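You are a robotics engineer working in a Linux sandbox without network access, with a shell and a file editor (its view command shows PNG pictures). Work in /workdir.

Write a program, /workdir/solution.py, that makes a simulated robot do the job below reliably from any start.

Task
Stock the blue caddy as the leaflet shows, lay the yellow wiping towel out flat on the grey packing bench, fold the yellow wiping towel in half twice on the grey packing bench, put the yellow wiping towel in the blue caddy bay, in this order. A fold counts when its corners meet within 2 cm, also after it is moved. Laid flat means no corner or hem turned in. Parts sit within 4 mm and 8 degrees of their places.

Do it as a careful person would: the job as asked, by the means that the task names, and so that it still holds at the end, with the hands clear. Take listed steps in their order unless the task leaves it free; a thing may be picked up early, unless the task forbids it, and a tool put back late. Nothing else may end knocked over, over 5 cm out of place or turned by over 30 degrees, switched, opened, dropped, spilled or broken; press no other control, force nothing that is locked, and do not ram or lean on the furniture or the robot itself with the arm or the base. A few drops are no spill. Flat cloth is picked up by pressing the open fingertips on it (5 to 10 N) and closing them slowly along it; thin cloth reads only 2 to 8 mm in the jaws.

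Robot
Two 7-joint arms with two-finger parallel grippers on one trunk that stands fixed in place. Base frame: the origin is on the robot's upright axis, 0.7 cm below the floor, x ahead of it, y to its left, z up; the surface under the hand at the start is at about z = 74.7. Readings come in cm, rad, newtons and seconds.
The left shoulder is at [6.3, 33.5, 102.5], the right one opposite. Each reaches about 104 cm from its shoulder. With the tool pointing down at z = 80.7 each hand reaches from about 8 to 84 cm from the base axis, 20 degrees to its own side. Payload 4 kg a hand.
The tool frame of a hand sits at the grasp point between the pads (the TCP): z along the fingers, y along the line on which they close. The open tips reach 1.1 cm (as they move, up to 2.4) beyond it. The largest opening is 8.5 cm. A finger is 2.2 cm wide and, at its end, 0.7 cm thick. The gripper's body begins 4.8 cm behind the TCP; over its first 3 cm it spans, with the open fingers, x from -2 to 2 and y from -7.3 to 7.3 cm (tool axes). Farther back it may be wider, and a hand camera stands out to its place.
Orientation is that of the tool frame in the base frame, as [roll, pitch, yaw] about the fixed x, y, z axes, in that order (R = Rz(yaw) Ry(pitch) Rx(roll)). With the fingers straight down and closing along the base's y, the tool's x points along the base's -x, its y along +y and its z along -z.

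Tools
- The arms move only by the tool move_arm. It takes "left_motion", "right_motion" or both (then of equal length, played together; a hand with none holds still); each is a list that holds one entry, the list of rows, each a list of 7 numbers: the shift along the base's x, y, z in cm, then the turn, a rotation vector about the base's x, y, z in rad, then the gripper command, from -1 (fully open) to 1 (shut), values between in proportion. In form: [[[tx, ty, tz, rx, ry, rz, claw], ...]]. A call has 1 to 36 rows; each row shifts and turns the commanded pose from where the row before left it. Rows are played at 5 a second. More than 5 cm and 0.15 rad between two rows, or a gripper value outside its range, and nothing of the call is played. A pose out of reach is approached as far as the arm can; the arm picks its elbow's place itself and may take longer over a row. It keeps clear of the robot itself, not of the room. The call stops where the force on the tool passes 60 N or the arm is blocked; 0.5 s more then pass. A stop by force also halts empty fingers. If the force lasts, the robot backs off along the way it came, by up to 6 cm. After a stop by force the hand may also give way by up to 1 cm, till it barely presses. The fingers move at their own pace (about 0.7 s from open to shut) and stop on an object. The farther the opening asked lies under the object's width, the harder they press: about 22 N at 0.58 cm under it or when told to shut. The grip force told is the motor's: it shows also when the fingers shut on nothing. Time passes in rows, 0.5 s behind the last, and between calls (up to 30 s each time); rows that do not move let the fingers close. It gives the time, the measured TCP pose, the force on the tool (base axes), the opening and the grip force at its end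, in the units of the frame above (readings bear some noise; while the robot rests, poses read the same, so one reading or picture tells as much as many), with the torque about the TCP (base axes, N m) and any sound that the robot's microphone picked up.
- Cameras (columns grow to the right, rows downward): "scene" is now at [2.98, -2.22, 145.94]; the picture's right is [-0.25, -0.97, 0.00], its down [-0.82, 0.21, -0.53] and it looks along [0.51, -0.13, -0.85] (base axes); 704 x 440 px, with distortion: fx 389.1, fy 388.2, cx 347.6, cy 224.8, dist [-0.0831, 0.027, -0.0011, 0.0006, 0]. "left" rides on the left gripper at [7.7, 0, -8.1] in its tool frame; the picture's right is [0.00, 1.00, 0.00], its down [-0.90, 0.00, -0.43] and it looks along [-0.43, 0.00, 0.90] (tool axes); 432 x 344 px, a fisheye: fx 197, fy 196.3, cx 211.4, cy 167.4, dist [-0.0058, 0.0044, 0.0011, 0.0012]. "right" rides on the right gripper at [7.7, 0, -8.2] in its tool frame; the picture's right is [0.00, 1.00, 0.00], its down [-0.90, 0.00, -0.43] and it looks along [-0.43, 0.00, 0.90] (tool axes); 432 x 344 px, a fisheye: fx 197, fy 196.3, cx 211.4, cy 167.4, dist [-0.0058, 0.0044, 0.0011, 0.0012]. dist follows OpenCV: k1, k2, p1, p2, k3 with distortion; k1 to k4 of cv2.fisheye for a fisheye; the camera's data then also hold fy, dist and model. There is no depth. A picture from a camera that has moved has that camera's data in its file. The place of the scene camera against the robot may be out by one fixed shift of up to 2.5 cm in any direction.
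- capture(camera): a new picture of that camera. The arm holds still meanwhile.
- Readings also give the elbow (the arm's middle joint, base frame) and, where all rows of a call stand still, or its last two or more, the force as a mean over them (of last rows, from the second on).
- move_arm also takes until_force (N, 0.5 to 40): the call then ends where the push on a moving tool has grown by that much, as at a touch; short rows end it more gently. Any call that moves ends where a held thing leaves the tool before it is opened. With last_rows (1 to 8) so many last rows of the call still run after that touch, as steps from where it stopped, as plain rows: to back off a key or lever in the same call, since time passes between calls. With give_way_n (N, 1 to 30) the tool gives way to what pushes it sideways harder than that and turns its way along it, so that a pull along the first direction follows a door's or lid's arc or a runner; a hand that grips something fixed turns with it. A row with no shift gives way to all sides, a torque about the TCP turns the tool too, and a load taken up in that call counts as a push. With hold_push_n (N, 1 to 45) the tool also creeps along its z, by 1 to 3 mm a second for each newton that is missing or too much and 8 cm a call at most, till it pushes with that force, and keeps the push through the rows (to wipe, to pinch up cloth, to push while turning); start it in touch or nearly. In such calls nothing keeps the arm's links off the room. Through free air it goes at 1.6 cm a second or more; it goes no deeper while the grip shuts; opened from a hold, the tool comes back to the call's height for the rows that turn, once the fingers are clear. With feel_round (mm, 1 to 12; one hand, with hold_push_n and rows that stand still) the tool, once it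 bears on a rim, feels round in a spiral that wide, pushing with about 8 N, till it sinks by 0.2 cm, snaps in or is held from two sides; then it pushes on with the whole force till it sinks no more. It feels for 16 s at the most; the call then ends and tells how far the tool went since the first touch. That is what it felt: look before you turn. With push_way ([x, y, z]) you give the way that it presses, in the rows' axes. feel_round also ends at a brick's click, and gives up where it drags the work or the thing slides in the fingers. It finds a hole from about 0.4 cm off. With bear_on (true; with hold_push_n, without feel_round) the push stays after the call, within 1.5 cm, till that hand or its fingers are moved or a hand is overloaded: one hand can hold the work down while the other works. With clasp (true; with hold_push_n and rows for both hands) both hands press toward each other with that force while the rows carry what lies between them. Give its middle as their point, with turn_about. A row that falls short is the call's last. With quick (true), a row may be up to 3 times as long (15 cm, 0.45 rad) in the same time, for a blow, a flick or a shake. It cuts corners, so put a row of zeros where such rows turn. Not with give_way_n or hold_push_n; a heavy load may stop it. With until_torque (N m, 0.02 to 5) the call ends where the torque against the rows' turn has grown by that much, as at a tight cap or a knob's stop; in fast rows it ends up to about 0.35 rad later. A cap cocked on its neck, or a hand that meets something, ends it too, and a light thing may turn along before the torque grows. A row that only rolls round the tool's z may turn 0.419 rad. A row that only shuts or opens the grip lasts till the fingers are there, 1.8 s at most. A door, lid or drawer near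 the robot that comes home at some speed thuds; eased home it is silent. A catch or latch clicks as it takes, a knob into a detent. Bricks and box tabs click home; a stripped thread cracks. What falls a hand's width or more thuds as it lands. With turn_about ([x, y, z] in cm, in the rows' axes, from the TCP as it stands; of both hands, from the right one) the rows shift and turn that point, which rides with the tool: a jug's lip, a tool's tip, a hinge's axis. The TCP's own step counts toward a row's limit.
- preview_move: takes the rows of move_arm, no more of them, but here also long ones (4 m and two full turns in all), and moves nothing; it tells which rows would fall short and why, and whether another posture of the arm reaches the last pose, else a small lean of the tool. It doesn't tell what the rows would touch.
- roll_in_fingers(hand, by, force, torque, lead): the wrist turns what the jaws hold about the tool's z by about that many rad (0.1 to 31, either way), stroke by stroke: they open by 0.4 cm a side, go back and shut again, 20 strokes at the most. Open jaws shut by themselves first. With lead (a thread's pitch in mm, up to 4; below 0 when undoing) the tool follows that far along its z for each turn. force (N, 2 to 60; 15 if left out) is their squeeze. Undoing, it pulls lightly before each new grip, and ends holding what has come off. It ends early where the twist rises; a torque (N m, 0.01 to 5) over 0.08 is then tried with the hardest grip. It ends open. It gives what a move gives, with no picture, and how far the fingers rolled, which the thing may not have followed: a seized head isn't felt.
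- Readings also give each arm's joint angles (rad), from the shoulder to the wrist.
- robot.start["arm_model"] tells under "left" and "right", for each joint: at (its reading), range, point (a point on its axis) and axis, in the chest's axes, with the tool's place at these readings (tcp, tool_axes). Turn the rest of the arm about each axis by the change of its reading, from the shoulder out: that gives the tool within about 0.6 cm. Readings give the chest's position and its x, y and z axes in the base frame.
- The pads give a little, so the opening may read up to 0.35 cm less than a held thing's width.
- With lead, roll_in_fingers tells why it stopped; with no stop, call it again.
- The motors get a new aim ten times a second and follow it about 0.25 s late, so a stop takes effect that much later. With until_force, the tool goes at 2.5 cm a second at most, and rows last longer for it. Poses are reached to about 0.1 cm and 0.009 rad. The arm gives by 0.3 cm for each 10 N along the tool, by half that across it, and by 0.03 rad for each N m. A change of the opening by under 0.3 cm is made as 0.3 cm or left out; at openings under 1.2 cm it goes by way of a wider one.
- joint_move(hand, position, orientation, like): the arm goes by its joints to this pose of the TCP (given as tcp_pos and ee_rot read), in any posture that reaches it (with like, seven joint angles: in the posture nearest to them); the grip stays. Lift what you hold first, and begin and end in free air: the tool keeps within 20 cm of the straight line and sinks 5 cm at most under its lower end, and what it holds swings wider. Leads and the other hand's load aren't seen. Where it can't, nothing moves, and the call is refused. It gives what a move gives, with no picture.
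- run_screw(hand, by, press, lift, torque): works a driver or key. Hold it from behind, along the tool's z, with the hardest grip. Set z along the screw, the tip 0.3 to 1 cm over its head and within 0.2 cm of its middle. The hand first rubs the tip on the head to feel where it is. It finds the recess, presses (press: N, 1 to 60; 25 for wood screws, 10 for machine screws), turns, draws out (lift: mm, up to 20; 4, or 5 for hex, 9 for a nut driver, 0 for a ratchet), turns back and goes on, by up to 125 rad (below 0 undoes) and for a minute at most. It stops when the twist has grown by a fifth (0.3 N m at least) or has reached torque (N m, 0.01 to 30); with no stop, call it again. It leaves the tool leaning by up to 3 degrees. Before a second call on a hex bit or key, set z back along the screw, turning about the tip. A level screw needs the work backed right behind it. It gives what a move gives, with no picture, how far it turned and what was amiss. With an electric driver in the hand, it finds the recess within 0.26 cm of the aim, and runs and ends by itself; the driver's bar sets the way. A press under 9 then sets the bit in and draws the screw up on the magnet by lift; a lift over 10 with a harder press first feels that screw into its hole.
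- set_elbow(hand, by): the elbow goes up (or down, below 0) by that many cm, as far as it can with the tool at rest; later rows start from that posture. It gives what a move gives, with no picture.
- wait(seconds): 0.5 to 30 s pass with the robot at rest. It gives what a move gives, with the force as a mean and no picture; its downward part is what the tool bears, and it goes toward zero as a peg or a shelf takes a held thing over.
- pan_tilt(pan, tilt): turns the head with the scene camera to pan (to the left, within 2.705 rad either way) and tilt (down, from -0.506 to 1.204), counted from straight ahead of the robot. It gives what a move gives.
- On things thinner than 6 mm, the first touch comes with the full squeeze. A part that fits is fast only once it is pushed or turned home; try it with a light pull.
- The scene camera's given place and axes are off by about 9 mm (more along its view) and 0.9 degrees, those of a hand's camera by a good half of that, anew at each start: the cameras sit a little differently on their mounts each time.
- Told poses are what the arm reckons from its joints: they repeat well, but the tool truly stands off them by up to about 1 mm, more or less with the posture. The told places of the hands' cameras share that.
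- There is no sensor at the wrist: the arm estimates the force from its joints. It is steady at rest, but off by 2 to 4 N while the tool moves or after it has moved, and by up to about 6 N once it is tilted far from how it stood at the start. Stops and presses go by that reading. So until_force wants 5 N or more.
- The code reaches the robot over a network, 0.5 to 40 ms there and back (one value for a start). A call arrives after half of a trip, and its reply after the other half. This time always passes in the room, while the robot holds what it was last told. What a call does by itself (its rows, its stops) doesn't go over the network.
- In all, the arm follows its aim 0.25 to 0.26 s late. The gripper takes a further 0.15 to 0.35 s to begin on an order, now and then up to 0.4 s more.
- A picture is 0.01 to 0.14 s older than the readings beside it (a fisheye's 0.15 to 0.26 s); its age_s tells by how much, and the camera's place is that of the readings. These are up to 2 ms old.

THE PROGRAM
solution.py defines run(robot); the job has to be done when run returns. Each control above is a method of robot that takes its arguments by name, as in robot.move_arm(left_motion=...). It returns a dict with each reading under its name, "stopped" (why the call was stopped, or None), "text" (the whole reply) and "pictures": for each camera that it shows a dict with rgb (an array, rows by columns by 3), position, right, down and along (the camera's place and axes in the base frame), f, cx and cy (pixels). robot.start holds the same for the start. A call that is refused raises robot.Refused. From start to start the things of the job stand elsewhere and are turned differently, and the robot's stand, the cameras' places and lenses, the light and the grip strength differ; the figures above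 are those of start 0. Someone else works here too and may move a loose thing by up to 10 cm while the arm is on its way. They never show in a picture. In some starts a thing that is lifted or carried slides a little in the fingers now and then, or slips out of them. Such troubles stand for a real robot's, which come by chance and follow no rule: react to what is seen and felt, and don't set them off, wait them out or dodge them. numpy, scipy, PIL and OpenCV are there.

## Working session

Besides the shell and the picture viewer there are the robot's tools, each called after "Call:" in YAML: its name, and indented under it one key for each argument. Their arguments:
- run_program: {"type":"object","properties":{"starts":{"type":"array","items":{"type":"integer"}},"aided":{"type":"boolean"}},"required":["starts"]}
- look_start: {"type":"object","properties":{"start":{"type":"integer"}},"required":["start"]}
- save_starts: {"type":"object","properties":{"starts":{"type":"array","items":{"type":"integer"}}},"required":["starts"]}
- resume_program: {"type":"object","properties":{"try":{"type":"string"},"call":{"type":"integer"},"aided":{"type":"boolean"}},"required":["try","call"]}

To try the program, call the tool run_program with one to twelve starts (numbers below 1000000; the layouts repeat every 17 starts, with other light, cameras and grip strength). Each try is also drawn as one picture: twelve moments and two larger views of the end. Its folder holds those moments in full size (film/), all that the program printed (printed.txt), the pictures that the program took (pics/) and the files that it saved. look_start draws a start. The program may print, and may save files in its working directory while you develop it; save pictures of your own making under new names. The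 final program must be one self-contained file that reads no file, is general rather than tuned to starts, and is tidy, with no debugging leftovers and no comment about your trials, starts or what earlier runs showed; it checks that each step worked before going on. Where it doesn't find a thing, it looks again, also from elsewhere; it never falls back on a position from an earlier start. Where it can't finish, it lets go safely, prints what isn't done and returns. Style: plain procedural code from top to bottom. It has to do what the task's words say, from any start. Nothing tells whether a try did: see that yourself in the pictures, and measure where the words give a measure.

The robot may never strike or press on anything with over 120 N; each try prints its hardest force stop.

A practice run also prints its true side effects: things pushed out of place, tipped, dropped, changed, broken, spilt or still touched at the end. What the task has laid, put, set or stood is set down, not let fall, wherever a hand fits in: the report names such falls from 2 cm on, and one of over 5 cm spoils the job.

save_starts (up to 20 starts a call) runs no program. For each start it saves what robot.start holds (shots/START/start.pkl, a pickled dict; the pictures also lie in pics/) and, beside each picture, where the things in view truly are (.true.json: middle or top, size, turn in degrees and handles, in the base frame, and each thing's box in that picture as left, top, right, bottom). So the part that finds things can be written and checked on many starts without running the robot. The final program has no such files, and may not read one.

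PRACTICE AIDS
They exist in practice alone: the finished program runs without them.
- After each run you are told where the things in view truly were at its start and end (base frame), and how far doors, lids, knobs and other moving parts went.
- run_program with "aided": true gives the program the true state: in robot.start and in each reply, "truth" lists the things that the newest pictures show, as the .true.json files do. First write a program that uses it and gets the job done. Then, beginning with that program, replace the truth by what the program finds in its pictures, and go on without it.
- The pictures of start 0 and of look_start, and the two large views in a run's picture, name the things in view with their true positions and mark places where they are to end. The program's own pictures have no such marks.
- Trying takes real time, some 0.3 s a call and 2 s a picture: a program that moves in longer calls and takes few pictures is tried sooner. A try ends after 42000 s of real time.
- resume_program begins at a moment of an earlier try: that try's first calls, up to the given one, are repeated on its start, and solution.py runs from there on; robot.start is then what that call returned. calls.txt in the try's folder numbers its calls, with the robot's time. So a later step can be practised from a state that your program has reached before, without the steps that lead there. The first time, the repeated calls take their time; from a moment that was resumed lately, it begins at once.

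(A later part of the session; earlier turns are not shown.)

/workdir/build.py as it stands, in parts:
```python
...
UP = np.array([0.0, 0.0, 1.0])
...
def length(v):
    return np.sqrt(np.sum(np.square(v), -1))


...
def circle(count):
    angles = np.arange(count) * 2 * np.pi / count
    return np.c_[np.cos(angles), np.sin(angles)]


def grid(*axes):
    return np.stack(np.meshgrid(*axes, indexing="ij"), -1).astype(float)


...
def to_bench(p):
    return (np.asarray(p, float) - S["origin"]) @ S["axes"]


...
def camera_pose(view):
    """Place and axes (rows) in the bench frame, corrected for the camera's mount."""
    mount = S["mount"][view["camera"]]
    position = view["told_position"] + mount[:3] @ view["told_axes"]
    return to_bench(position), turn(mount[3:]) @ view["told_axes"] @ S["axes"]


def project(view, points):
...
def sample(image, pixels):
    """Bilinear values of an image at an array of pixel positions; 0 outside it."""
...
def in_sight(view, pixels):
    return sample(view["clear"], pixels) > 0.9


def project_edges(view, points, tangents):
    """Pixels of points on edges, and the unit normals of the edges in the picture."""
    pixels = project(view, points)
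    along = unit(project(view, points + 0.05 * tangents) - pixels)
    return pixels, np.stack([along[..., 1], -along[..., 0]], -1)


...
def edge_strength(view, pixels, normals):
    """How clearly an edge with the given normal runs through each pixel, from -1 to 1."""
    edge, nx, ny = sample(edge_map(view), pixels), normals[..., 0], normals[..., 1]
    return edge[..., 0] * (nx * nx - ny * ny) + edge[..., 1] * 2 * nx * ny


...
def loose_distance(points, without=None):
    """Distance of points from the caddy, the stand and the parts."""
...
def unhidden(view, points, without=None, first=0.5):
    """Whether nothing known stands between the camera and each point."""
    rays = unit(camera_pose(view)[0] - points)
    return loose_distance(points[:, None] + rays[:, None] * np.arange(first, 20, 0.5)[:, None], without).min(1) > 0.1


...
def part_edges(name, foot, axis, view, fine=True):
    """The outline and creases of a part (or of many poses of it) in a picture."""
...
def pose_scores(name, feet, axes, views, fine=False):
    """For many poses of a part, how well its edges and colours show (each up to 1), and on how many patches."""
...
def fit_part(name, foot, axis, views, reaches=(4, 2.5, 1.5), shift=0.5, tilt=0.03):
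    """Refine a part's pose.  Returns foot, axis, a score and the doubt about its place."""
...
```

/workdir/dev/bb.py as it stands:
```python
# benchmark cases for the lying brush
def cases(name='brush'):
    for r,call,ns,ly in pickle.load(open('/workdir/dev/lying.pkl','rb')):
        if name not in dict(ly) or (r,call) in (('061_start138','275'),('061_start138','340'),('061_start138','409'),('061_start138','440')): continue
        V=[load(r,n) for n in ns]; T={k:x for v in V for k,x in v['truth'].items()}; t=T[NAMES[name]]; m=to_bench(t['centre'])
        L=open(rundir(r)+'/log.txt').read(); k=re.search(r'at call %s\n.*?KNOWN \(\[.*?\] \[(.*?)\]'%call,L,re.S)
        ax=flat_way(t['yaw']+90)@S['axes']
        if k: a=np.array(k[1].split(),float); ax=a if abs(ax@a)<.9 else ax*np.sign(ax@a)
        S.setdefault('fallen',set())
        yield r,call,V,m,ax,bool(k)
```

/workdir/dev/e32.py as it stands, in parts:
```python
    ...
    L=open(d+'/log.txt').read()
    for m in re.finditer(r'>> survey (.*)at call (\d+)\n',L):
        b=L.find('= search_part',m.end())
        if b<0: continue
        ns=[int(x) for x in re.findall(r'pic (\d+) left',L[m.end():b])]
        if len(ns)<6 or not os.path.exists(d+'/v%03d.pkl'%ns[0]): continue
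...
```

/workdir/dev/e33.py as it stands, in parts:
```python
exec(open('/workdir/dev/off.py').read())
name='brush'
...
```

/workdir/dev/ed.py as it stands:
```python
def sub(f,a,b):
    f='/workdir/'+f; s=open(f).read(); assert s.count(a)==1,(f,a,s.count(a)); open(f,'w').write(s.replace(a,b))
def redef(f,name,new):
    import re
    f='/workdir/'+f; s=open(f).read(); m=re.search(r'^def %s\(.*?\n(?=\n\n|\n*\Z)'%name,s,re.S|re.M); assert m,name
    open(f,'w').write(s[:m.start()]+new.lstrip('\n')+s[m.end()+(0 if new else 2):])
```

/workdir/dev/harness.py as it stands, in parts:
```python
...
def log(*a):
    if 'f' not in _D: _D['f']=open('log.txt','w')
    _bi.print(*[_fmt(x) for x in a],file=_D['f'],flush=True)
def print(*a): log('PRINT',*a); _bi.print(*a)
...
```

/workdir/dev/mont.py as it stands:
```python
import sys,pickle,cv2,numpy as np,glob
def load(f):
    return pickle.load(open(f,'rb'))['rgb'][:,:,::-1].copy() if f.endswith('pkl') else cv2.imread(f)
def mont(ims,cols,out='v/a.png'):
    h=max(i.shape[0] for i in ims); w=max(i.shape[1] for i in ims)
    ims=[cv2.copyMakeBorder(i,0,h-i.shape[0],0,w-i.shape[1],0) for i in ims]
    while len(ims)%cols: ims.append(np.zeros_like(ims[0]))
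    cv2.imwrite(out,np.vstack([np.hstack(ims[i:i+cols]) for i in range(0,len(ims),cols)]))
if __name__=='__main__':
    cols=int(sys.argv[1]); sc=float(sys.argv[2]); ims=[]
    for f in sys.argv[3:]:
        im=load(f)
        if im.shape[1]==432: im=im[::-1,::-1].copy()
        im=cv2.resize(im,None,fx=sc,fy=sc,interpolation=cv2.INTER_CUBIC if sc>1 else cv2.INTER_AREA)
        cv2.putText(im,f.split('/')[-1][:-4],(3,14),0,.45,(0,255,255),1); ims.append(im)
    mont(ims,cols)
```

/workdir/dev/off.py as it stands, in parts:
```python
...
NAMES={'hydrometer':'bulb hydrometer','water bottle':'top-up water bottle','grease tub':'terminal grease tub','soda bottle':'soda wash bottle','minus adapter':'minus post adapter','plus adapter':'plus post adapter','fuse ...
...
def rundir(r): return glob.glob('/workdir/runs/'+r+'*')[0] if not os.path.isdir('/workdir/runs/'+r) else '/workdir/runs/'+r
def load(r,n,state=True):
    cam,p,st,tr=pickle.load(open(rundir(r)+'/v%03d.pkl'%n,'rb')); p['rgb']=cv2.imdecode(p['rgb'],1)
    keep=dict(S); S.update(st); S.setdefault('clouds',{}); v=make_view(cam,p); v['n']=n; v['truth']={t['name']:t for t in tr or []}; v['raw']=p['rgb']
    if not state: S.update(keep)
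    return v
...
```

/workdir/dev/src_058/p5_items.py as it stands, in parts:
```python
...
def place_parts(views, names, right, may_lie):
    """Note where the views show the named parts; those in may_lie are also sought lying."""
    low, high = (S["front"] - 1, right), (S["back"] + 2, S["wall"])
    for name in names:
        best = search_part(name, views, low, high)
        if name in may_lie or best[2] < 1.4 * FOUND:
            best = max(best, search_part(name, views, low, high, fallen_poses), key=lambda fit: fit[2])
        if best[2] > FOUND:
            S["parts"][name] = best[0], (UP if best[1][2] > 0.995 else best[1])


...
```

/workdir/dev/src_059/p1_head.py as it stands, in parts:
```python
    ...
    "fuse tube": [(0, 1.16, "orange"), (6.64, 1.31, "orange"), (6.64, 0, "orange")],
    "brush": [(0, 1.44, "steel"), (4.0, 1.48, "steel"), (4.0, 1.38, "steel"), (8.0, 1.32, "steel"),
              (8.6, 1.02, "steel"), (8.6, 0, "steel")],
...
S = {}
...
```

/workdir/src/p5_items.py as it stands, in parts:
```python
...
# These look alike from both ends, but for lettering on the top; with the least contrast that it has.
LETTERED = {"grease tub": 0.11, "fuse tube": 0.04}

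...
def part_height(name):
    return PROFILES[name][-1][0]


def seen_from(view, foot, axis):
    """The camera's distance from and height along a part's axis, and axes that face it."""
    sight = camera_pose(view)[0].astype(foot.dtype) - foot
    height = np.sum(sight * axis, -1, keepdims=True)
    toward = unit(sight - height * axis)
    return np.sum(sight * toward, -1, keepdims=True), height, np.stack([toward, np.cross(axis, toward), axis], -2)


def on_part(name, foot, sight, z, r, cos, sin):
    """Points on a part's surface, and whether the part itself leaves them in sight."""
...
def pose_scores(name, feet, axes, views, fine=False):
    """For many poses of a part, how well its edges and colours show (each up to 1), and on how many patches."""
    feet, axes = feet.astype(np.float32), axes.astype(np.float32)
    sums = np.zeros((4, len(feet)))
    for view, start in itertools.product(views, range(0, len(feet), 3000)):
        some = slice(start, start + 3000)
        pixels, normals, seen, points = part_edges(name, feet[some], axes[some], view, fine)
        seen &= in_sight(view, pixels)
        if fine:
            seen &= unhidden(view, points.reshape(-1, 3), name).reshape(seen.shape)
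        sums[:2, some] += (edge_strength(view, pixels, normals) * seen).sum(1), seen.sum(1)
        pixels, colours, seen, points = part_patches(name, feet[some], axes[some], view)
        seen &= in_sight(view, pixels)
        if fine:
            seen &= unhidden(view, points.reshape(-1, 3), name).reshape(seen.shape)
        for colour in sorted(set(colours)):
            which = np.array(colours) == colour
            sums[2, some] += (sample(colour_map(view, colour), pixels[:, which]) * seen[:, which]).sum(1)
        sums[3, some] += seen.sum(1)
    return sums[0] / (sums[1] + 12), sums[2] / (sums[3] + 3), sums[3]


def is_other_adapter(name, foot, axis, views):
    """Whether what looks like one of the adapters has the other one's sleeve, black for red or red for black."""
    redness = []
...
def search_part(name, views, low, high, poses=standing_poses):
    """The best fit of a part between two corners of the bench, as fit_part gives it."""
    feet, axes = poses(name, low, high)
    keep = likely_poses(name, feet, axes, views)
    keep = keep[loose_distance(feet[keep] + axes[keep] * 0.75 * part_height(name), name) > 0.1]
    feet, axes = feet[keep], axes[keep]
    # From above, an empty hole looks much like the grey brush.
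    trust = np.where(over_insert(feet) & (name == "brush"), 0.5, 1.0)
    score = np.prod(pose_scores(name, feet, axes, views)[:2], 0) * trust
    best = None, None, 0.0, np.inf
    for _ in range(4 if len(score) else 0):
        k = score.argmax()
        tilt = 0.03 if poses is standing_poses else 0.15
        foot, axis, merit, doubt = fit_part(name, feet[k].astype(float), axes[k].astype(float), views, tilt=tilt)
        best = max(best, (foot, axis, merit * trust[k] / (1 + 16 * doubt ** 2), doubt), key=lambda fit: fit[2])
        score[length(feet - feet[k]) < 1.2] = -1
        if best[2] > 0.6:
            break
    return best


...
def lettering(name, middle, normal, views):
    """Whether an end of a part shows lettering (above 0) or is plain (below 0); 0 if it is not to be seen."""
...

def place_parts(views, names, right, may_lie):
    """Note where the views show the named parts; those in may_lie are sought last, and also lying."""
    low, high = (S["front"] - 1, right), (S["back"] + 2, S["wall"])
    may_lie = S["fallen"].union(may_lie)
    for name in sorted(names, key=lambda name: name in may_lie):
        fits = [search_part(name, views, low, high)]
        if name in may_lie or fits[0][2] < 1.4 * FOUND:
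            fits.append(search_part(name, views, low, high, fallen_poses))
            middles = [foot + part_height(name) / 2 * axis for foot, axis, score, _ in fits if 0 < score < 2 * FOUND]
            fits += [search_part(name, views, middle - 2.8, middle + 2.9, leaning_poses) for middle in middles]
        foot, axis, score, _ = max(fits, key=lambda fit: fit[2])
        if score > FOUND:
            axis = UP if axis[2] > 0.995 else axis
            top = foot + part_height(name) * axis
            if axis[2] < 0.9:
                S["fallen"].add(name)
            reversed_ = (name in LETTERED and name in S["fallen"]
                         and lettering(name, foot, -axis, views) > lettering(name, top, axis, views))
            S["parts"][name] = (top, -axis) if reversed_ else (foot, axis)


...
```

View /workdir/v/a.png

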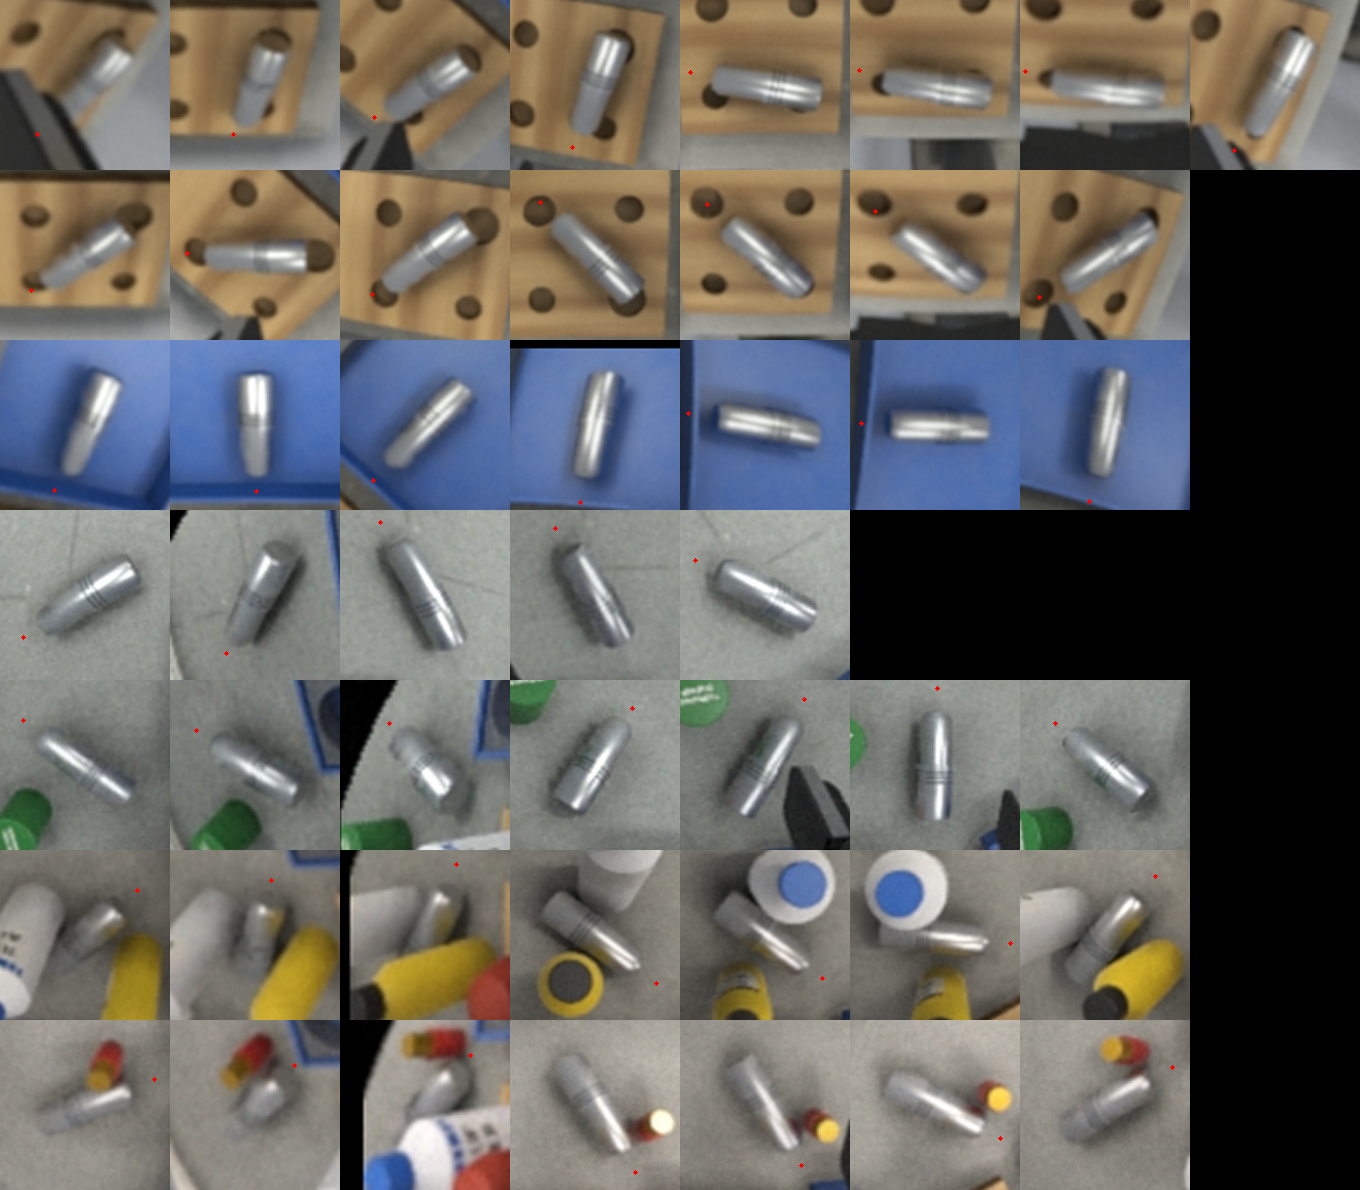

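```bash
cd /workdir && python3 - <<'E'
exec(open('/workdir/dev/off.py').read()); exec(open('/workdir/dev/bb.py').read())
ims=[];W=260;name='brush'
for i,(r,call,V,m,ax,k) in enumerate(cases()):
    f,a,sc,_=fit_part(name,m-4.3*ax,ax,V,tilt=.03,shift=.3); e,c,_=pose_scores(name,f[None],a[None],V); e2,c2,_=pose_scores(name,f[None],a[None],V,True)
    print(i,r[-8:],call,m.round(0),'err',f+4.3*a-m,'%.2f coarse %.2f %.2f fine %.2f %.2f'%(sc,e[0],c[0],e2[0],c2[0]))
    if i not in (3,6): continue
    row=[]
    for v in V:
        px=project(v,m)
        if not in_sight(v,px[None])[0]: continue
        kk=W/(v['f']*12/length(camera_pose(v)[0]-m)); M=np.array([[kk,0,W/2-kk*px[0]],[0,kk,W/2-kk*px[1]]])
        im=cv2.warpAffine(np.ascontiguousarray(v['raw'][:,:,::-1]),M,(W,W),flags=cv2.INTER_CUBIC)
        P,N,seen,_=part_edges(name,f,a,v,False); s=edge_strength(v,P,N)
        for p,x in zip(P[seen],s[seen]): cv2.circle(im,tuple((M@np.r_[p,1]).astype(int).tolist()),3,(0,255,0) if x>.4 else (0,255,255) if x>-.1 else (0,0,255),-1)
        row.append(im)
    ims+=(row+[0*im]*9)[:5]
mont(ims,5)
E
```

```text
0 start138 209 [-11.  21.   4.] err [-0.13 -0.06 -0.16] 0.31 coarse 0.12 0.96 fine 0.22 0.96
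1 start138 243 [-8. 21.  4.] err [-0.03 -0.09  0.01] 0.34 coarse 0.11 0.96 fine 0.24 0.96
2 start138 306 [-8. 20.  3.] err [ 0.02 -0.11  0.07] 0.33 coarse 0.14 0.96 fine 0.25 0.96
3 start138 386 [-4.  5.  2.] err [ 0.1  -0.12 -0.04] 0.28 coarse 0.16 0.80 fine 0.26 0.80
4 start131 62 [-4. -0.  2.] err [ 0.05  0.03 -0.1 ] 0.25 coarse 0.10 0.78 fine 0.19 0.78
5 start131 100 [26. -3.  1.] err [-0.    0.07  0.  ] 0.29 coarse 0.08 0.96 fine 0.18 0.96
6 start131 137 [24. 11.  1.] err [0.04 0.03 0.03] 0.24 coarse 0.06 0.97 fine 0.11 0.97
7 _start14 61 [-5.  0.  2.] err [ 0.04  0.06 -0.07] 0.27 coarse 0.12 0.76 fine 0.22 0.76
8 _start14 99 [26. -2.  2.] err [ 0.    0.21 -0.3 ] 0.26 coarse 0.05 0.96 fine 0.14 0.96
9 _start14 138 [24. 18.  2.] err [-0.07  0.19 -0.21] 0.30 coarse 0.14 0.91 fine 0.21 0.91
10 _start21 61 [-5.  0.  2.] err [ 0.04  0.05 -0.31] 0.24 coarse 0.08 0.77 fine 0.18 0.77
11 _start21 99 [26.  7.  2.] err [-0.06  0.07 -0.15] 0.28 coarse 0.08 0.96 fine 0.17 0.96
12 _start21 136 [24. 16.  2.] err [ 0.02 -0.01 -0.12] 0.18 coarse 0.03 0.95 fine 0.08 0.95
13 _start21 173 [-6. -2.  2.] err [ 0.09  0.06 -0.34] 0.25 coarse 0.12 0.71 fine 0.23 0.71
14 2_start3 60 [-4. -0.  2.] err [ 0.02 -0.06 -0.11] 0.31 coarse 0.21 0.77 fine 0.29 0.77
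15 2_start3 98 [26.  4.  2.] err [-0.18  0.09  0.1 ] 0.20 coarse -0.02 0.96 fine 0.07 0.96
16 2_start3 134 [24. 18.  2.] err [-0.02  0.09  0.01] 0.30 coarse 0.10 0.96 fine 0.17 0.96
17 2_start3 172 [-6. -2.  2.] err [-0.11  0.05  0.  ] 0.31 coarse 0.19 0.70 fine 0.29 0.70
18 _start40 61 [-5. -1.  2.] err [-0.01 -0.06 -0.  ] 0.31 coarse 0.16 0.79 fine 0.27 0.79
19 _start40 97 [26. -7.  2.] err [-0.05  0.01  0.02] 0.31 coarse 0.08 0.95 fine 0.17 0.95
20 _start40 135 [24. 15.  2.] err [-0.01 -0.03  0.04] 0.17 coarse -0.01 0.87 fine 0.06 0.87
21 _start40 171 [-6. -2.  2.] err [ 0.   -0.   -0.05] 0.31 coarse 0.17 0.75 fine 0.28 0.75
22 2_start8 61 [-5.  1.  2.] err [ 0.08 -0.06 -0.05] 0.33 coarse 0.18 0.78 fine 0.31 0.78
23 2_start8 97 [26.  5.  1.] err [-0.03  0.03  0.14] 0.25 coarse 0.02 0.97 fine 0.11 0.97
24 2_start8 135 [24. 17.  1.] err [-0.05 -0.04  0.1 ] 0.25 coarse 0.08 0.92 fine 0.13 0.92
```

View /workdir/v/a.png

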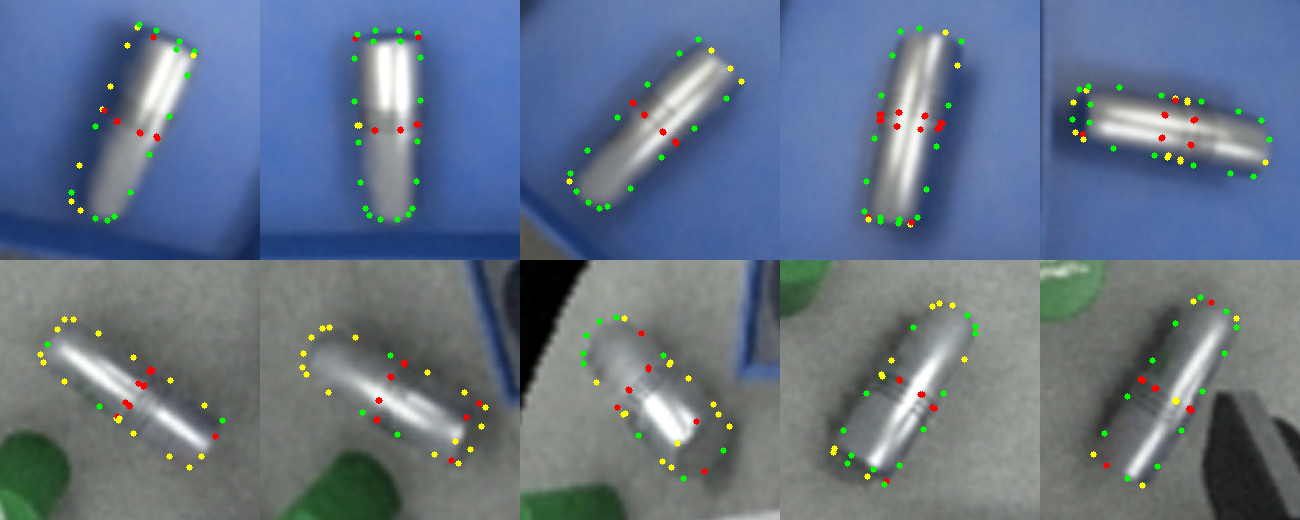

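```bash
cd /workdir && cp -r src dev/src_061 && python3 - <<'E'
exec(open('/workdir/dev/ed.py').read())
sub('src/p1_head.py','(4.0, 1.48, "steel"), (4.0, 1.38, "steel")','(3.9, 1.48, "steel"), (4.2, 1.38, "steel")')
sub('src/p5_items.py','''        sums[3, some] += seen.sum(1)
''','''        sums[3, some] += seen.sum(1)
        if "steel" in colours:
            streaks = edge_strength(view, *project_edges(view, points, axes[some, None]))
            seen &= np.abs(np.sum((points - feet[some, None]) * axes[some, None], -1) / part_height(name) - 0.5) < 0.4
            sums[:2, some] += (streaks * seen).sum(1), seen.sum(1)
''')
sub('src/p5_items.py','''    keep = keep[loose_distance(feet[keep] + axes[keep] * 0.75 * part_height(name), name) > 0.1]
''','''    keep = keep[loose_distance(feet[keep] + axes[keep] * 0.75 * part_height(name), name) > 0.1]
    keep = keep[np.all((feet + np.maximum(axes, 0) * part_height(name))[keep, :2] < (S["back"] + 3, S["wall"]), 1)]
''')
E
cat > dev/e34.py <<'E'
exec(open('/workdir/dev/off.py').read()); exec(open('/workdir/dev/bb.py').read())
name='brush'
def grooves(f,a,V):
    z=np.arange(2.3,6.31,.1); E=0
    for v in V:
        s=seen_from(v,f,a); P=np.array([on_part(name,f,s,z,1.43,np.cos(t),np.sin(t))[0] for t in np.arange(-.8,.81,.2)]); px=project(v,P)
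        if in_sight(v,px).all() and unhidden(v,P[4,::4],name).all():
            I=np.log(sample(v['rgb'],px).sum(-1)).mean(0); E=E+np.abs(I[4:]+I[:-4]-2*I[2:-2])
    return np.log(E[:16].sum()/E[-16:].sum())
for i,(r,call,V,m,ax,k) in enumerate(cases()):
    f,a,sc,_=fit_part(name,m-4.3*ax,ax,V,tilt=.15); e,c,_=pose_scores(name,f[None],a[None],V)
    f2,a2,sc2,_=fit_part(name,m+4.3*ax,-ax,V,tilt=.15)
    print(i,m.round(0),'err',f+4.3*a-m,'%.2f rev %.2f coarse %.2f  grooves %.2f %.2f'%(sc,sc2,e[0],grooves(f,a,V),grooves(f2,a2,V)))
E
python3 dev/e34.py
```

```text
Traceback (most recent call last):
  File "/workdir/dev/e34.py", line 13, in <module>
    print(i,m.round(0),'err',f+4.3*a-m,'%.2f rev %.2f coarse %.2f  grooves %.2f %.2f'%(sc,sc2,e[0],grooves(f,a,V),grooves(f2,a2,V)))
                                                                                                   ~~~~~~~^^^^^^^
  File "/workdir/dev/e34.py", line 6, in grooves
    s=seen_from(v,f,a); P=np.array([on_part(name,f,s,z,1.43,np.cos(t),np.sin(t))[0] for t in np.arange(-.8,.81,.2)]); px=project(v,P)
                                    ~~~~~~~^^^^^^^^^^^^^^^^^^^^^^^^^^^^^^^^^^^^^
  File "/workdir/build.py", line 958, in on_part
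    seen &= (t < 0.002) | (t > 1) | ((x + t * (away - x)) ** 2 + (y - t * y) ** 2 > (rim_r - 0.02) ** 2)
ValueError: non-broadcastable output operand with shape (1,) doesn't match the broadcast shape (41,)
```

```bash
cd /workdir && sed -i 's/z,1.43,np/z,1.43+0*z,np/' dev/e34.py && python3 dev/e34.py
```

```text
0 [-11.  21.   4.] err [-0.22 -0.04 -0.25] 0.46 rev 0.45 coarse 0.51  grooves 1.94 -1.95
1 [-8. 21.  4.] err [-0.07 -0.05 -0.13] 0.50 rev 0.41 coarse 0.53  grooves 1.66 -1.49
2 [-8. 20.  3.] err [-0.06 -0.11 -0.03] 0.49 rev 0.39 coarse 0.54  grooves 1.58 -1.39
3 [-4.  5.  2.] err [ 0.1  -0.12 -0.11] 0.40 rev 0.36 coarse 0.55  grooves 1.44 -1.43
4 [-4. -0.  2.] err [-0.14  0.03 -0.42] 0.38 rev 0.34 coarse 0.51  grooves 1.70 -1.79
5 [26. -3.  1.] err [ 0.02  0.06 -0.06] 0.46 rev 0.43 coarse 0.42  grooves 1.86 -1.73
6 [24. 11.  1.] err [0.02 0.05 0.07] 0.45 rev 0.37 coarse 0.37  grooves 1.64 -1.74
7 [-5.  0.  2.] err [ 0.04  0.07 -0.09] 0.43 rev 0.38 coarse 0.55  grooves 1.87 -1.83
8 [26. -2.  2.] err [-0.02  0.2  -0.36] 0.44 rev 0.40 coarse 0.42  grooves 1.42 -1.36
9 [24. 18.  2.] err [-0.04  0.19 -0.35] 0.44 rev 0.37 coarse 0.37  grooves 1.28 -1.28
10 [-5.  0.  2.] err [ 0.05  0.01 -0.4 ] 0.42 rev 0.39 coarse 0.53  grooves 1.27 -1.11
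11 [26.  7.  2.] err [-0.05  0.08 -0.18] 0.42 rev 0.41 coarse 0.39  grooves 0.99 -1.11
12 [24. 16.  2.] err [ 0.04  0.01 -0.17] 0.33 rev 0.31 coarse 0.27  grooves 1.16 -1.18
13 [-6. -2.  2.] err [ 0.1   0.05 -0.37] 0.39 rev 0.37 coarse 0.54  grooves 1.54 -1.33
14 [-4. -0.  2.] err [ 0.01 -0.05 -0.13] 0.40 rev 0.38 coarse 0.54  grooves 1.69 -1.72
15 [26.  4.  2.] err [-0.17  0.08  0.07] 0.49 rev 0.41 coarse 0.39  grooves 1.83 -1.58
16 [24. 18.  2.] err [-0.01  0.07 -0.08] 0.44 rev 0.37 coarse 0.31  grooves 1.71 -1.66
17 [-6. -2.  2.] err [-0.12  0.04 -0.07] 0.40 rev 0.39 coarse 0.55  grooves 2.30 -2.00
18 [-5. -1.  2.] err [-0.01 -0.07 -0.07] 0.46 rev 0.41 coarse 0.57  grooves 2.25 -1.96
19 [26. -7.  2.] err [-0.04  0.04  0.07] 0.52 rev 0.46 coarse 0.45  grooves 2.03 -2.07
20 [24. 15.  2.] err [-0.02 -0.01 -0.  ] 0.39 rev 0.32 coarse 0.36  grooves 2.07 -1.96
21 [-6. -2.  2.] err [ 0.01  0.   -0.09] 0.46 rev 0.36 coarse 0.59  grooves 2.01 -1.90
22 [-5.  1.  2.] err [ 0.06 -0.05 -0.1 ] 0.46 rev 0.35 coarse 0.59  grooves 2.71 -2.51
23 [26.  5.  1.] err [-0.03  0.02  0.13] 0.51 rev 0.39 coarse 0.40  grooves 2.04 -2.29
24 [24. 17.  1.] err [-0.02 -0.03  0.01] 0.38 rev 0.28 coarse 0.30  grooves 2.27 -2.31
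```

```bash
cd /workdir && python3 - <<'E'
exec(open('/workdir/dev/ed.py').read())
sub('src/p5_items.py','''def place_parts(views, names, right, may_lie):''','''def grooves(end, inward, views):
    """How clearly the brush shows grooves a little short of its middle, counted from one of its ends."""
    z, angle = grid(np.arange(2.3, 4.25, 0.1), np.linspace(-0.8, 0.8, 9)).reshape(-1, 2).T
    total = count = 1e-6
    for view in views:
        sight = seen_from(view, end, inward)
        points = on_part("brush", end, sight, z, 1.43, np.cos(angle), np.sin(angle))[0]
        pixels = project(view, points)
        if np.all(in_sight(view, pixels) & unhidden(view, points, "brush")):
            shades = np.log(sample(view["rgb"], pixels).sum(1)).reshape(-1, 9).mean(1)
            total, count = total + np.abs(shades[4:] + shades[:-4] - 2 * shades[2:-2]).sum(), count + 1
    return total / count


def is_reversed(name, foot, axis, views):
    """Whether what was taken for a part's foot is its top."""
    top = foot + part_height(name) * axis
    if name == "brush":
        return grooves(top, -axis, views) > grooves(foot, axis, views)
    return name in LETTERED and lettering(name, foot, -axis, views) > lettering(name, top, axis, views)


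def place_parts(views, names, right, may_lie):''')
sub('src/p5_items.py','''            top = foot + part_height(name) * axis
            if axis[2] < 0.9:
                S["fallen"].add(name)
            reversed_ = (name in LETTERED and name in S["fallen"]
                         and lettering(name, foot, -axis, views) > lettering(name, top, axis, views))
            S["parts"][name] = (top, -axis) if reversed_ else (foot, axis)
''','''            if axis[2] < 0.9:
                S["fallen"].add(name)
            if name in S["fallen"] and is_reversed(name, foot, axis, views):
                foot, axis = foot + part_height(name) * axis, -axis
            S["parts"][name] = foot, axis
''')
E
cat > dev/e35.py <<'E'
exec(open('/workdir/dev/off.py').read()); exec(open('/workdir/dev/bb.py').read())
name='brush'; _s=search_part; F=[]
def search_part(n,*a): F.append(_s(n,*a)); return F[-1]
if sys.argv[1]=='lying':
  for i,(r,call,V,m,ax,k) in enumerate(cases()):
    if len(sys.argv)>2 and str(i) not in sys.argv[2:]: continue
    if k: S['parts']={n:p for n,p in pickle.load(open(rundir(r)+'/ck%s.pkl'%call,'rb'))['parts'].items() if n!=name}
    F.clear(); place_parts(V,[name],-18,[name]); f,a=S['parts'].get(name,(0*UP,UP))
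    print(i,m.round(0),'err',f+4.3*a-m,'dot %.3f'%(a@ax),' '.join('%.2f@%.0f'%(x[2],length(x[0]+4.3*x[1]-m)) for x in F if x[2]),flush=True)
else:
  for d in sorted(glob.glob('/workdir/runs/06[012]*')):
    L=open(d+'/log.txt').read(); m=re.search(r'>> survey (.*)at call (\d+)\n',L)
    if not m: continue
    ns=[int(x) for x in re.findall(r'pic (\d+) left',L[m.end():L.find('= search_part',m.end())])]; r=os.path.basename(d)
    load(r,ns[-1]+1); P={n:p for n,p in S['parts'].items() if n!=name}; V=[load(r,n) for n in ns]; S['parts']=P; S.setdefault('fallen',set())
    m=to_bench({k:x for v in V for k,x in v['truth'].items()}[NAMES[name]]['centre']); lo,hi=(S["front"] - 1, -18), (S["back"] + 2, S["wall"])
    f,a,sc,_=_s(name,V,lo,hi); S['parts']['fuse tube']=(m-4.3*UP+UP*1.5,UP); f2,a2,sc2,_=_s(name,V,lo,hi)
    print(r[-3:],'%.1f %.2f old %s other %.2f'%(length(f+4.3*a-m),sc,re.search(r'search_part brush.* (\S+) \S+\) ',L)[1],sc2),f2[:2].round(0),end=' | ',flush=True)
E
export OMP_NUM_THREADS=1 OPENBLAS_NUM_THREADS=1; (python3 dev/e35.py lying > /tmp/l.txt 2>&1 &) ; timeout 570 python3 dev/e35.py standing; echo; cat /tmp/l.txt
```

```text
116 0.1 0.52 old 0.46 other 0.18 [41.  7.] | 117 0.1 0.50 old 0.43 other 0.21 [-19.  23.] | 118 0.2 0.47 old 0.47 other 0.19 [42.  6.] | 119 0.1 0.47 old 0.40 other 0.19 [41.  7.] | 120 0.0 0.46 old 0.39 other 0.24 [-19.  22.] | 121 0.1 0.48 old 0.43 other 0.20 [41.  7.] | 122 0.1 0.46 old 0.40 other 0.18 [41.  7.] | 123 0.2 0.51 old 0.43 other 0.20 [ 8. 15.] | 124 0.1 0.51 old 0.43 other 0.17 [14. 14.] | 125 0.1 0.49 old 0.43 other 0.18 [-20.  19.] | 126 0.1 0.52 old 0.44 other 0.20 [-11.  18.] | 127 0.1 0.55 old 0.46 other 0.17 [20. 22.] | 128 0.1 0.60 old 0.51 other 0.21 [41.  7.] | 129 0.1 0.55 old 0.45 other 0.20 [41.  7.] | 130 0.1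 0.50 old 0.42 other 0.20 [41.  7.] | 132 0.2 0.54 old 0.46 other 0.23 [-11.  18.] | 133 0.0 0.56 old 0.48 other 0.24 [41. 20.] | 134 0.1 0.52 old 0.46 other 0.24 [-19.  23.] | 135 0.3 0.42 old 0.42 other 0.17 [42.  6.] | 136 0.3 0.48 old 0.43 other 0.18 [41.  7.] | 137 0.1 0.58 old 0.50 other 0.20 [ 8. 16.] | 138 0.1 0.49 old 0.42 other 0.20 [41.  7.] | 139 0.1 0.50 old 0.45 other 0.18 [41.  7.] | 131 0.1 0.55 old 0.48 other 0.21 [41.  5.] | t14 0.1 0.51 old 0.44 other 0.20 [41.  7.] | t21 0.2 0.45 old 0.37 other 0.17 [41.  7.] | rt3 0.2 0.51 old 0.44 other 0.18 [41.  7.] | t40 0.1 0.55 old 0.47 other 0.18 [-20.  19.] | rt8 0.1 0.58 old 0.49 other 0.20 [-20.  24.] | 
0 [-11.  21.   4.] err [-0.28 -0.04 -0.28] dot 0.999 0.16@54 0.44@0 0.25@53
1 [-8. 21.  4.] err [-0.08 -0.06 -0.13] dot 1.000 0.15@51 0.49@0 0.27@52
2 [-8. 20.  3.] err [-0.06 -0.11 -0.03] dot 1.000 0.20@51 0.47@0 0.28@50
```

```bash
cd /workdir && python3 - <<'E'
exec(open('/workdir/dev/ed.py').read())
sub('src/p5_items.py','''    keep = keep[np.all((feet + np.maximum(axes, 0) * part_height(name))[keep, :2] < (S["back"] + 3, S["wall"]), 1)]
''','''    for x, y, z in (feet.T, (feet + part_height(name) * axes).T):
        keep = keep[((x < S["back"] + 0.3 * z) & (y < S["wall"]))[keep]]
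''')
sub('src/p5_items.py','(S["back"] + 2, S["wall"])','(S["back"], S["wall"])')
E
cat src/p7_towel.py src/p8b_lay.py; cat /tmp/l.txt | tail -n +4
```

```text
# --------------------------------------------------------- seeing the towel

TOWEL, CELL = 33.6, 0.2


def outlines(views, colour, height):
    """Outlines (anticlockwise, points CELL apart, largest first) of what has a colour in every view that sees it."""
    corner = vec(S["front"] - 10, -85, height)
    ground = corner + grid(np.arange(0, 80, CELL), np.arange(0, 110, CELL), [0])[:, :, 0]
    agreed, seen_at_all = np.ones(ground.shape[:2], np.float32), False
    for view in views:
        pixels = project(view, ground.astype(np.float32))
        seen = in_sight(view, pixels)
        agreed = np.where(seen, np.minimum(agreed, sample(colour_map(view, colour), pixels)), agreed)
        seen_at_all = seen_at_all | seen
    mask = (cv2.GaussianBlur(agreed * seen_at_all, (0, 0), 0.8) > 0.5).astype(np.uint8)
    found = []
    for contour in sorted(cv2.findContours(mask, cv2.RETR_EXTERNAL, cv2.CHAIN_APPROX_NONE)[0], key=cv2.contourArea):
        if cv2.contourArea(contour) * CELL ** 2 > 60:
            cells = cv2.approxPolyDP(contour, 0.7, True)[:, 0, ::-1]
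            points = corner + CELL * np.c_[cells, np.zeros(len(cells))][[*range(len(cells)), 0]]
            along = np.r_[0, np.cumsum(length(np.diff(points, axis=0)))]
            found.insert(0, np.transpose([np.interp(np.arange(0, along[-1], CELL), along, c) for c in points.T]))
    return found


def area(outline):
    return cv2.contourArea(outline[:, :2].astype(np.float32))


def corner_angles(outline, span):
    """At each point of an outline, the inner angle in degrees between the points span before and after."""
    ahead, behind = (np.roll(outline, -k * round(span / CELL), 0) - outline for k in (1, -1))
    return np.degrees(heading(behind.T) - heading(ahead.T)) % 360


def corners_of(outline):
    """The outline's tips as (how unlike a flat corner, place, way inward), the best first."""
    angles = np.array([corner_angles(outline, span) for span in (1.4, 2.6, 4.0)])
    mean, reach = angles.mean(0), round(3 / CELL)
    tips = (mean < 140) & (mean <= np.min([np.roll(mean, k) for k in range(-reach, reach + 1)], 0))
    inward = unit(unit(np.roll(outline, reach, 0) - outline) + unit(np.roll(outline, -reach, 0) - outline))
    unlike = np.abs(angles - [[100], [95], [93]]).mean(0)
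    return sorted([(unlike[k], outline[k] * [1, 1, 0], inward[k]) for k in np.flatnonzero(tips)], key=lambda c: c[0])


def four_corners(outline):
    """The corners (anticlockwise) of a roughly oblong outline, from the run of its sides near each."""
    box = np.c_[cv2.boxPoints(cv2.minAreaRect(outline[:, :2].astype(np.float32))), np.zeros(4)]
    corners = []
    for k, corner in enumerate(box):
        axes = unit([box[(k + 1) % 4] - corner, box[k - 1] - corner])
        local, lines = (outline - corner) @ axes.T, []
        for along, off in (local.T, local.T[::-1]):
            near = (along > off + 1.5) & (along < 10) & (off < 4)
            lines.append(np.polyfit(along[near], off[near], 1) if near.sum() > 15 else (0, 0))
        corners.append(corner + np.linalg.solve([[-lines[0][0], 1], [1, -lines[1][0]]], np.array(lines)[:, 1]) @ axes)
    return np.array(corners)


def named_corners(outline, degrees=0):
    """The near left, near right, far right and far left corner for someone who looks toward degrees."""
    corners = four_corners(outline)
    return np.roll(corners, -np.argmin((corners + np.roll(corners, -1, 0)) @ flat_way(degrees)), 0)


def views_of(middle):
    """Pictures of a place on the bench, by the left hand from above and by the head."""
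    for back, left, yaw in ((13, 2, 170), (10, 5, 155), (5, 5, 135)):
        views = tour([(middle[0] - back, middle[1] + left, 25, yaw, -15)])
        if views:
            break
    park("left")
    return views + [look("scene")]


def see_laundry(views):
    """Note where other cloth lies on the caddy's right; returns its outlines."""
    heaps = [heap for heap in outlines(views, "blue", 0.3) if heap[:, 1].mean() < S["caddy"][1] - CADDY_HALF[1] - 12]
    S["laundry"] = np.vstack([S["laundry"]] + [heap[::2] for heap in heaps])
    return heaps


def see_towel(middle):
    """The outline of the towel, which is expected round a place and as high as that."""
    for offset in ((0, 0, 0), (0, 18, 0), (15, 0, 0)):
        views = views_of(middle + offset)
        see_laundry(views)
        found = outlines(views, "towel", max(middle[2], 0.3))
        if found:
            S["towel"] = found[0]
            return found[0]
    raise Trouble("the towel is not to be seen")


def corner_view(corner, outward):
    """A close picture of a corner by the left hand, from above and a little from outside."""
    camera = corner + 3.0 * unit(outward)
    set_jaws(["left"], WIDEST)
    for aside in (0, -30, 30, -60, 60, -90, 90, -120, 120):
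        yaw = np.degrees(heading(outward)) + aside
        views = tour([(*(camera - 7.7 * flat_way(yaw))[:2], 11, yaw + 180, 0)])
        if views:
            rise("left")
            return views[0]
    return views_of(corner)[0]


def layer_corners(view, corner, axes):
    """The layers' corners that show near the folded towel's open corner, from which its hems run along two axes.

    They are the tips of its outline, and the innermost place from which two edges run like hems.
    """
    cell, hems = 0.05, []
    plane = corner + grid(*[np.arange(-3, 8, cell)] * 2) @ axes
    pixels = project(view, plane)
    hidden = ~in_sight(view, pixels)
    cloth = ((sample(colour_map(view, "towel"), pixels) > 0.5) | hidden).astype(np.uint8)
    for k, axis in enumerate(axes):
        edge = edge_strength(view, *project_edges(view, plane, axis)) * ~hidden * cv2.dilate(cloth, np.ones((7, 7)))
        edge = cv2.dilate(cv2.blur(np.moveaxis(edge, k, 0), (1, 9)), np.ones((1, 5)))
        hems.append(np.moveaxis(cv2.blur(edge, (1, 50), anchor=(0, 0)), 0, k))
    merit = np.minimum(np.minimum(*hems), 0.4) * (length(plane - corner) < 6.5) + 0.02 * plane @ axes.sum(0)
    cells = np.vstack(cv2.findContours(cloth, cv2.RETR_EXTERNAL, cv2.CHAIN_APPROX_NONE)[0] or [[[(0, 0)]]])[:, 0]
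    outline = plane[cells[:, 1], cells[:, 0]]
    tips = (corner_angles(outline, 0.5 * CELL / cell) < 135) & (length(outline - corner) < 5)
    tips &= (cells.min(1) > 0) & ~hidden[cells[:, 1], cells[:, 0]]
    return np.vstack([outline[tips], plane.reshape(-1, 3)[merit.argmax()] - 0.25 * axes.sum(0)])


def corner_gap(outline, degrees):
    """How far apart the corners of the folded towel are; they lie far left for someone who looks toward degrees."""
    near, _, right, corner = named_corners(outline, degrees) + (outline[0, 2] + 0.6) * UP
    axes = unit([near - corner, right - corner])
    corners = layer_corners(corner_view(corner, -axes.sum(0)), corner, axes)
    return length(corners[:, None] - corners).max()


def choose_site():
    """Find room for the open towel on the bench, right of the caddy and clear of other laundry."""
    views = views_of(vec(0, -30, 0))
    refit_caddy(views)
    caddy = on_caddy(grid(np.linspace(-1, 1, 12) * CADDY_HALF[0], [-CADDY_HALF[1]], [0]).reshape(-1, 3))
    circles = [cv2.minEnclosingCircle(heap[:, :2].astype(np.float32)) for heap in see_laundry(views)]
    S["heaps"] = [(vec(*middle, 0), radius - 1.5) for middle, radius in circles]
    others, options = S["laundry"], []
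    for x in S["front"] + TOWEL / 2 + np.arange(2.5, 12):
        left = caddy[np.abs(caddy[:, 0] - x) < TOWEL / 2 + 2, 1].min()
        right = others[np.abs(others[:, 0] - x) < TOWEL / 2, 1].max(initial=left - TOWEL - 6)
        options.append((min(left - right, TOWEL + 1) - 0.1 * x, x, min((left + right) / 2, left - TOWEL / 2 - 1.0)))
    S["site"] = vec(*max(options)[1:], 0)


# ----------------------------------------------------- laying the towel out

def square_tracks(starts, side, drag):
    """Tracks that lift the towel by a left and a right corner and lay it out with these near (side -1) or far (1)."""
    tracks, across = {}, unit((starts[0][0] - starts[1][0]) * [1, 1, 0])
    twist = wrapped(np.pi / 2 - heading(across))
    for hand, (point, axes), sign in zip(HANDS, starts, (1, -1)):
        corner = TOWEL / 2 * vec(side, sign, 0)
        end, end_axes = by_corner(S["site"] + corner, -corner, side * sign)
        offset = 0.97 * (end - S["site"])[1] * across
        tracks[hand] = [(point, axes), (point + 14 * UP, axes)]
        tracks[hand] += [(S["site"] + yawed(share * twist) @ offset + height * TOWEL * UP,
                          turn(share * turn_of(end_axes @ axes.T)) @ axes) for share, height in ((0.1, 0.9), (0.55, 1.05))]
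        tracks[hand] += laying(end, end_axes, 90 + 90 * side, TOWEL - 2, drag)
    return tracks


def straight_run(outline, first, way):
    """How far an outline goes on straight from one of its points, forward (1) or backward (-1)."""
    points = np.roll(outline, -first, 0)[::way][round(1.5 / CELL):round(TOWEL / CELL)]
    off = np.cross(unit(points[round(4 / CELL)] - points[0]), points - points[0])[:, 2]
    return 1.5 + CELL * np.argmax(np.r_[np.abs(off) > 0.3 + 0.08 * length(points - points[0]), True])


def trail(tips):
    """Hang the towel from a tip by the right hand and trail it over the bench; returns the hand's track from there."""
    anchor, options = vec(S["front"] + 5, S["site"][1] - 22, 0), []
    onward = [(anchor + [18, 2, 31], facing(80))] + laying(anchor, facing(80), 0, 26, 4, 2.0)
    finish = square_tracks([(anchor + [20, 15, 0], facing(225)), onward[-1]], 1, 2)["right"]
    for (_, place, inward), yaw, hem in itertools.product(tips[:3], (45, 135, 225), (-1, 1)):
        point, axes = by_corner(place, inward, hem)
        options.append({"right": [(point, axes), (point + 12 * UP, axes), (S["site"] + [10, 3, 36], facing(yaw))]
                        + laying(anchor + [0, 4, 0], facing(yaw), 43, 40, 1, 8.0) + onward + finish})
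    tracks = pinch(options, AT_CORNER)
    carry(tracks, 1, 4, step=3.0, rest=4)
    carry(tracks, 4, 8)
    return tracks["right"][7:14]


def unfurl(right, outline):
    """Open the towel that the right hand has trailed, going on along that hand's track.

    Trailed by a corner, the towel shows the opposite one.  Held by the first and by the hem beside
    the opposite one, it hangs in two unequal halves; laid down so, a neighbour of the first corner
    sticks out alone.  By these two it is laid out.
    """
    tail, options = np.argmax(length(outline - right[0][0])), []
    for run, way in sorted(((straight_run(outline, tail, way), way) for way in (1, -1)), reverse=True):
        steps = np.rint((np.clip(run - 3.5, 5, 9) * way + vec(-2, 0, 2)) / CELL).astype(int)
        before, hem, after = outline[(tail + steps) % len(outline)]
        axes = yawed(heading(after - before))
        line = hem + 1.4 * axes[:, 1] - right[0][0]
        span, turned = vec(0, length(line) - 1.5, 0), yawed(np.pi / 2 - heading(line)) @ axes
        options.append({"left": [(right[0][0] + line, axes)] + [(p + span, turned) for p, _ in right[1:]]})
    tracks = {"right": right, **pinch(options, AT_HEM)}
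    carry(tracks, 1, 3, rest=4)
    carry(tracks, 3)
    release(["left"])

    tips, options = [tip for tip in corners_of(see_towel(S["site"])) if 20 < length(tip[1] - right[-1][0]) < TOWEL + 2], []
    for (_, place, inward), hem, drag in itertools.product(tips, (1, -1), (6, 2)):
        if place[0] > right[-1][0][0] + 12:
            options.append(square_tracks([by_corner(place, inward, hem), right[-1]], 1, drag))
    lay_square(options)


def open_up(tips):
    """Trail the towel and open it.  If it trails too short, it is not held by a corner, and is taken by its tail."""
    for _ in range(3):
        right = trail(tips)
        outline = see_towel(S["site"] + [8, 3, 0]) * [1, 1, 0]
        if length(outline - right[0][0]).max() > TOWEL + 1:
            unfurl(right, outline)
            return
        put_down_towel()
        tips = sorted(corners_of(see_towel(S["site"])), key=lambda tip: -length(tip[1] - right[0][0]))


def lay_square(options):
    """Lift the towel by two neighbouring corners and lay it out, dragging it so that nothing stays tucked under."""
    tracks = pinch(options, AT_CORNER)
    carry(tracks, 1, 5, rest=4)
    carry(tracks, 5)
    release(HANDS, AT_CORNER[0] + 0.6, push=4.5)


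def neighbours(tips):
    """Pairs of tips (anticlockwise) that look like the ends of one hem, the best first."""
    pairs = []
    for first, second in itertools.permutations(tips, 2):
        hem = second[1] - first[1]
        askew = np.degrees(np.abs(wrapped(vec(heading(first[2]), heading(second[2]) - np.pi / 2) - heading(hem) - np.pi / 4)))
        if TOWEL - 11 < length(hem) < TOWEL + 1.5 and askew.max() < 35 and max(first[0], second[0]) < 25:
            pairs.append((first[0] + second[0] + 0.5 * askew.sum() + 2 * abs(length(hem) - TOWEL), first, second))
    return [pair[1:] for pair in sorted(pairs, key=lambda pair: pair[0])]


def spread(pairs):
    """Lay the towel out anew by one of some pairs of corners, keeping the same face up."""
    options = []
    for pair, (side, drags) in itertools.product(pairs[:3], ((1, (6, 2)), (-1, (12, 4)))):
        starts = [by_corner(*corner[1:], side * sign) for corner, sign in zip(pair[::-side], (1, -1))]
        if unit(starts[0][0] - starts[1][0])[1] > -0.3:
            options += [square_tracks(starts, side, drag) for drag in drags]
    lay_square(options)


def turn_over(starts, kind):
    """Pick the towel up at the first of some places that a hand can reach, and lay it down afresh."""
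    options = [{hand: [(point + height * UP, axes) for height in (0, 30)] + [(S["site"] + 36 * UP, axes)]
                + laying(S["site"] - [11, 0, 0], axes, 10, 28, 0, 3.0)}
               for (point, axes), hand in itertools.product(starts, HANDS)]
    tracks = pinch(options, kind)
    carry(tracks, 1)
    release(list(tracks))


def edge_places(outline, first):
    """Places to pinch all round an outline, beginning at a share of it."""
    places = []
    for share in first + 0.382 * np.arange(12):
        before, edge, after = outline[(int(share * len(outline)) + np.array([-10, 0, 10])) % len(outline)] * [1, 1, 0]
        axes = yawed(heading(after - before))
        places.append((edge + 2 * axes[:, 1], axes))
    return places


def is_flat(outline):
    """Whether an outline is that of the whole towel, with no corner or hem turned in."""
    corners = four_corners(outline)
    sides = length(corners - np.roll(corners, 1, 0))
    missing = length(outline[:, None, :2] - corners[:, :2]).min(0)
    return area(outline) > 0.94 * TOWEL ** 2 and np.abs(sides - TOWEL).max() < 1.6 and missing.max() < 1.0


def lay_out():
    """Work on the towel till it lies flat; returns its outline then."""
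    spreads = 0
    for count in range(14):
        park("right")
        outline = see_towel(S["site"])
        if is_flat(outline):
            return outline
        tips = corners_of(outline)
        try:
            with contextlib.suppress(NoWay):
                if spreads < (4 if area(outline) > 0.8 * TOWEL ** 2 else 1):
                    spreads += 1
                    spread(neighbours(tips))
                    continue
            spreads = 0
            try:
                open_up(tips)
            except NoWay:
                if S["towel"] is not outline:
                    raise
                turn_over(edge_places(outline, 0.3 * count), AT_HEM)
        except Trouble as trouble:
            print(f"towel: {trouble}; looking again")
            put_down_towel()
    raise Trouble("the towel does not come to lie flat")
```

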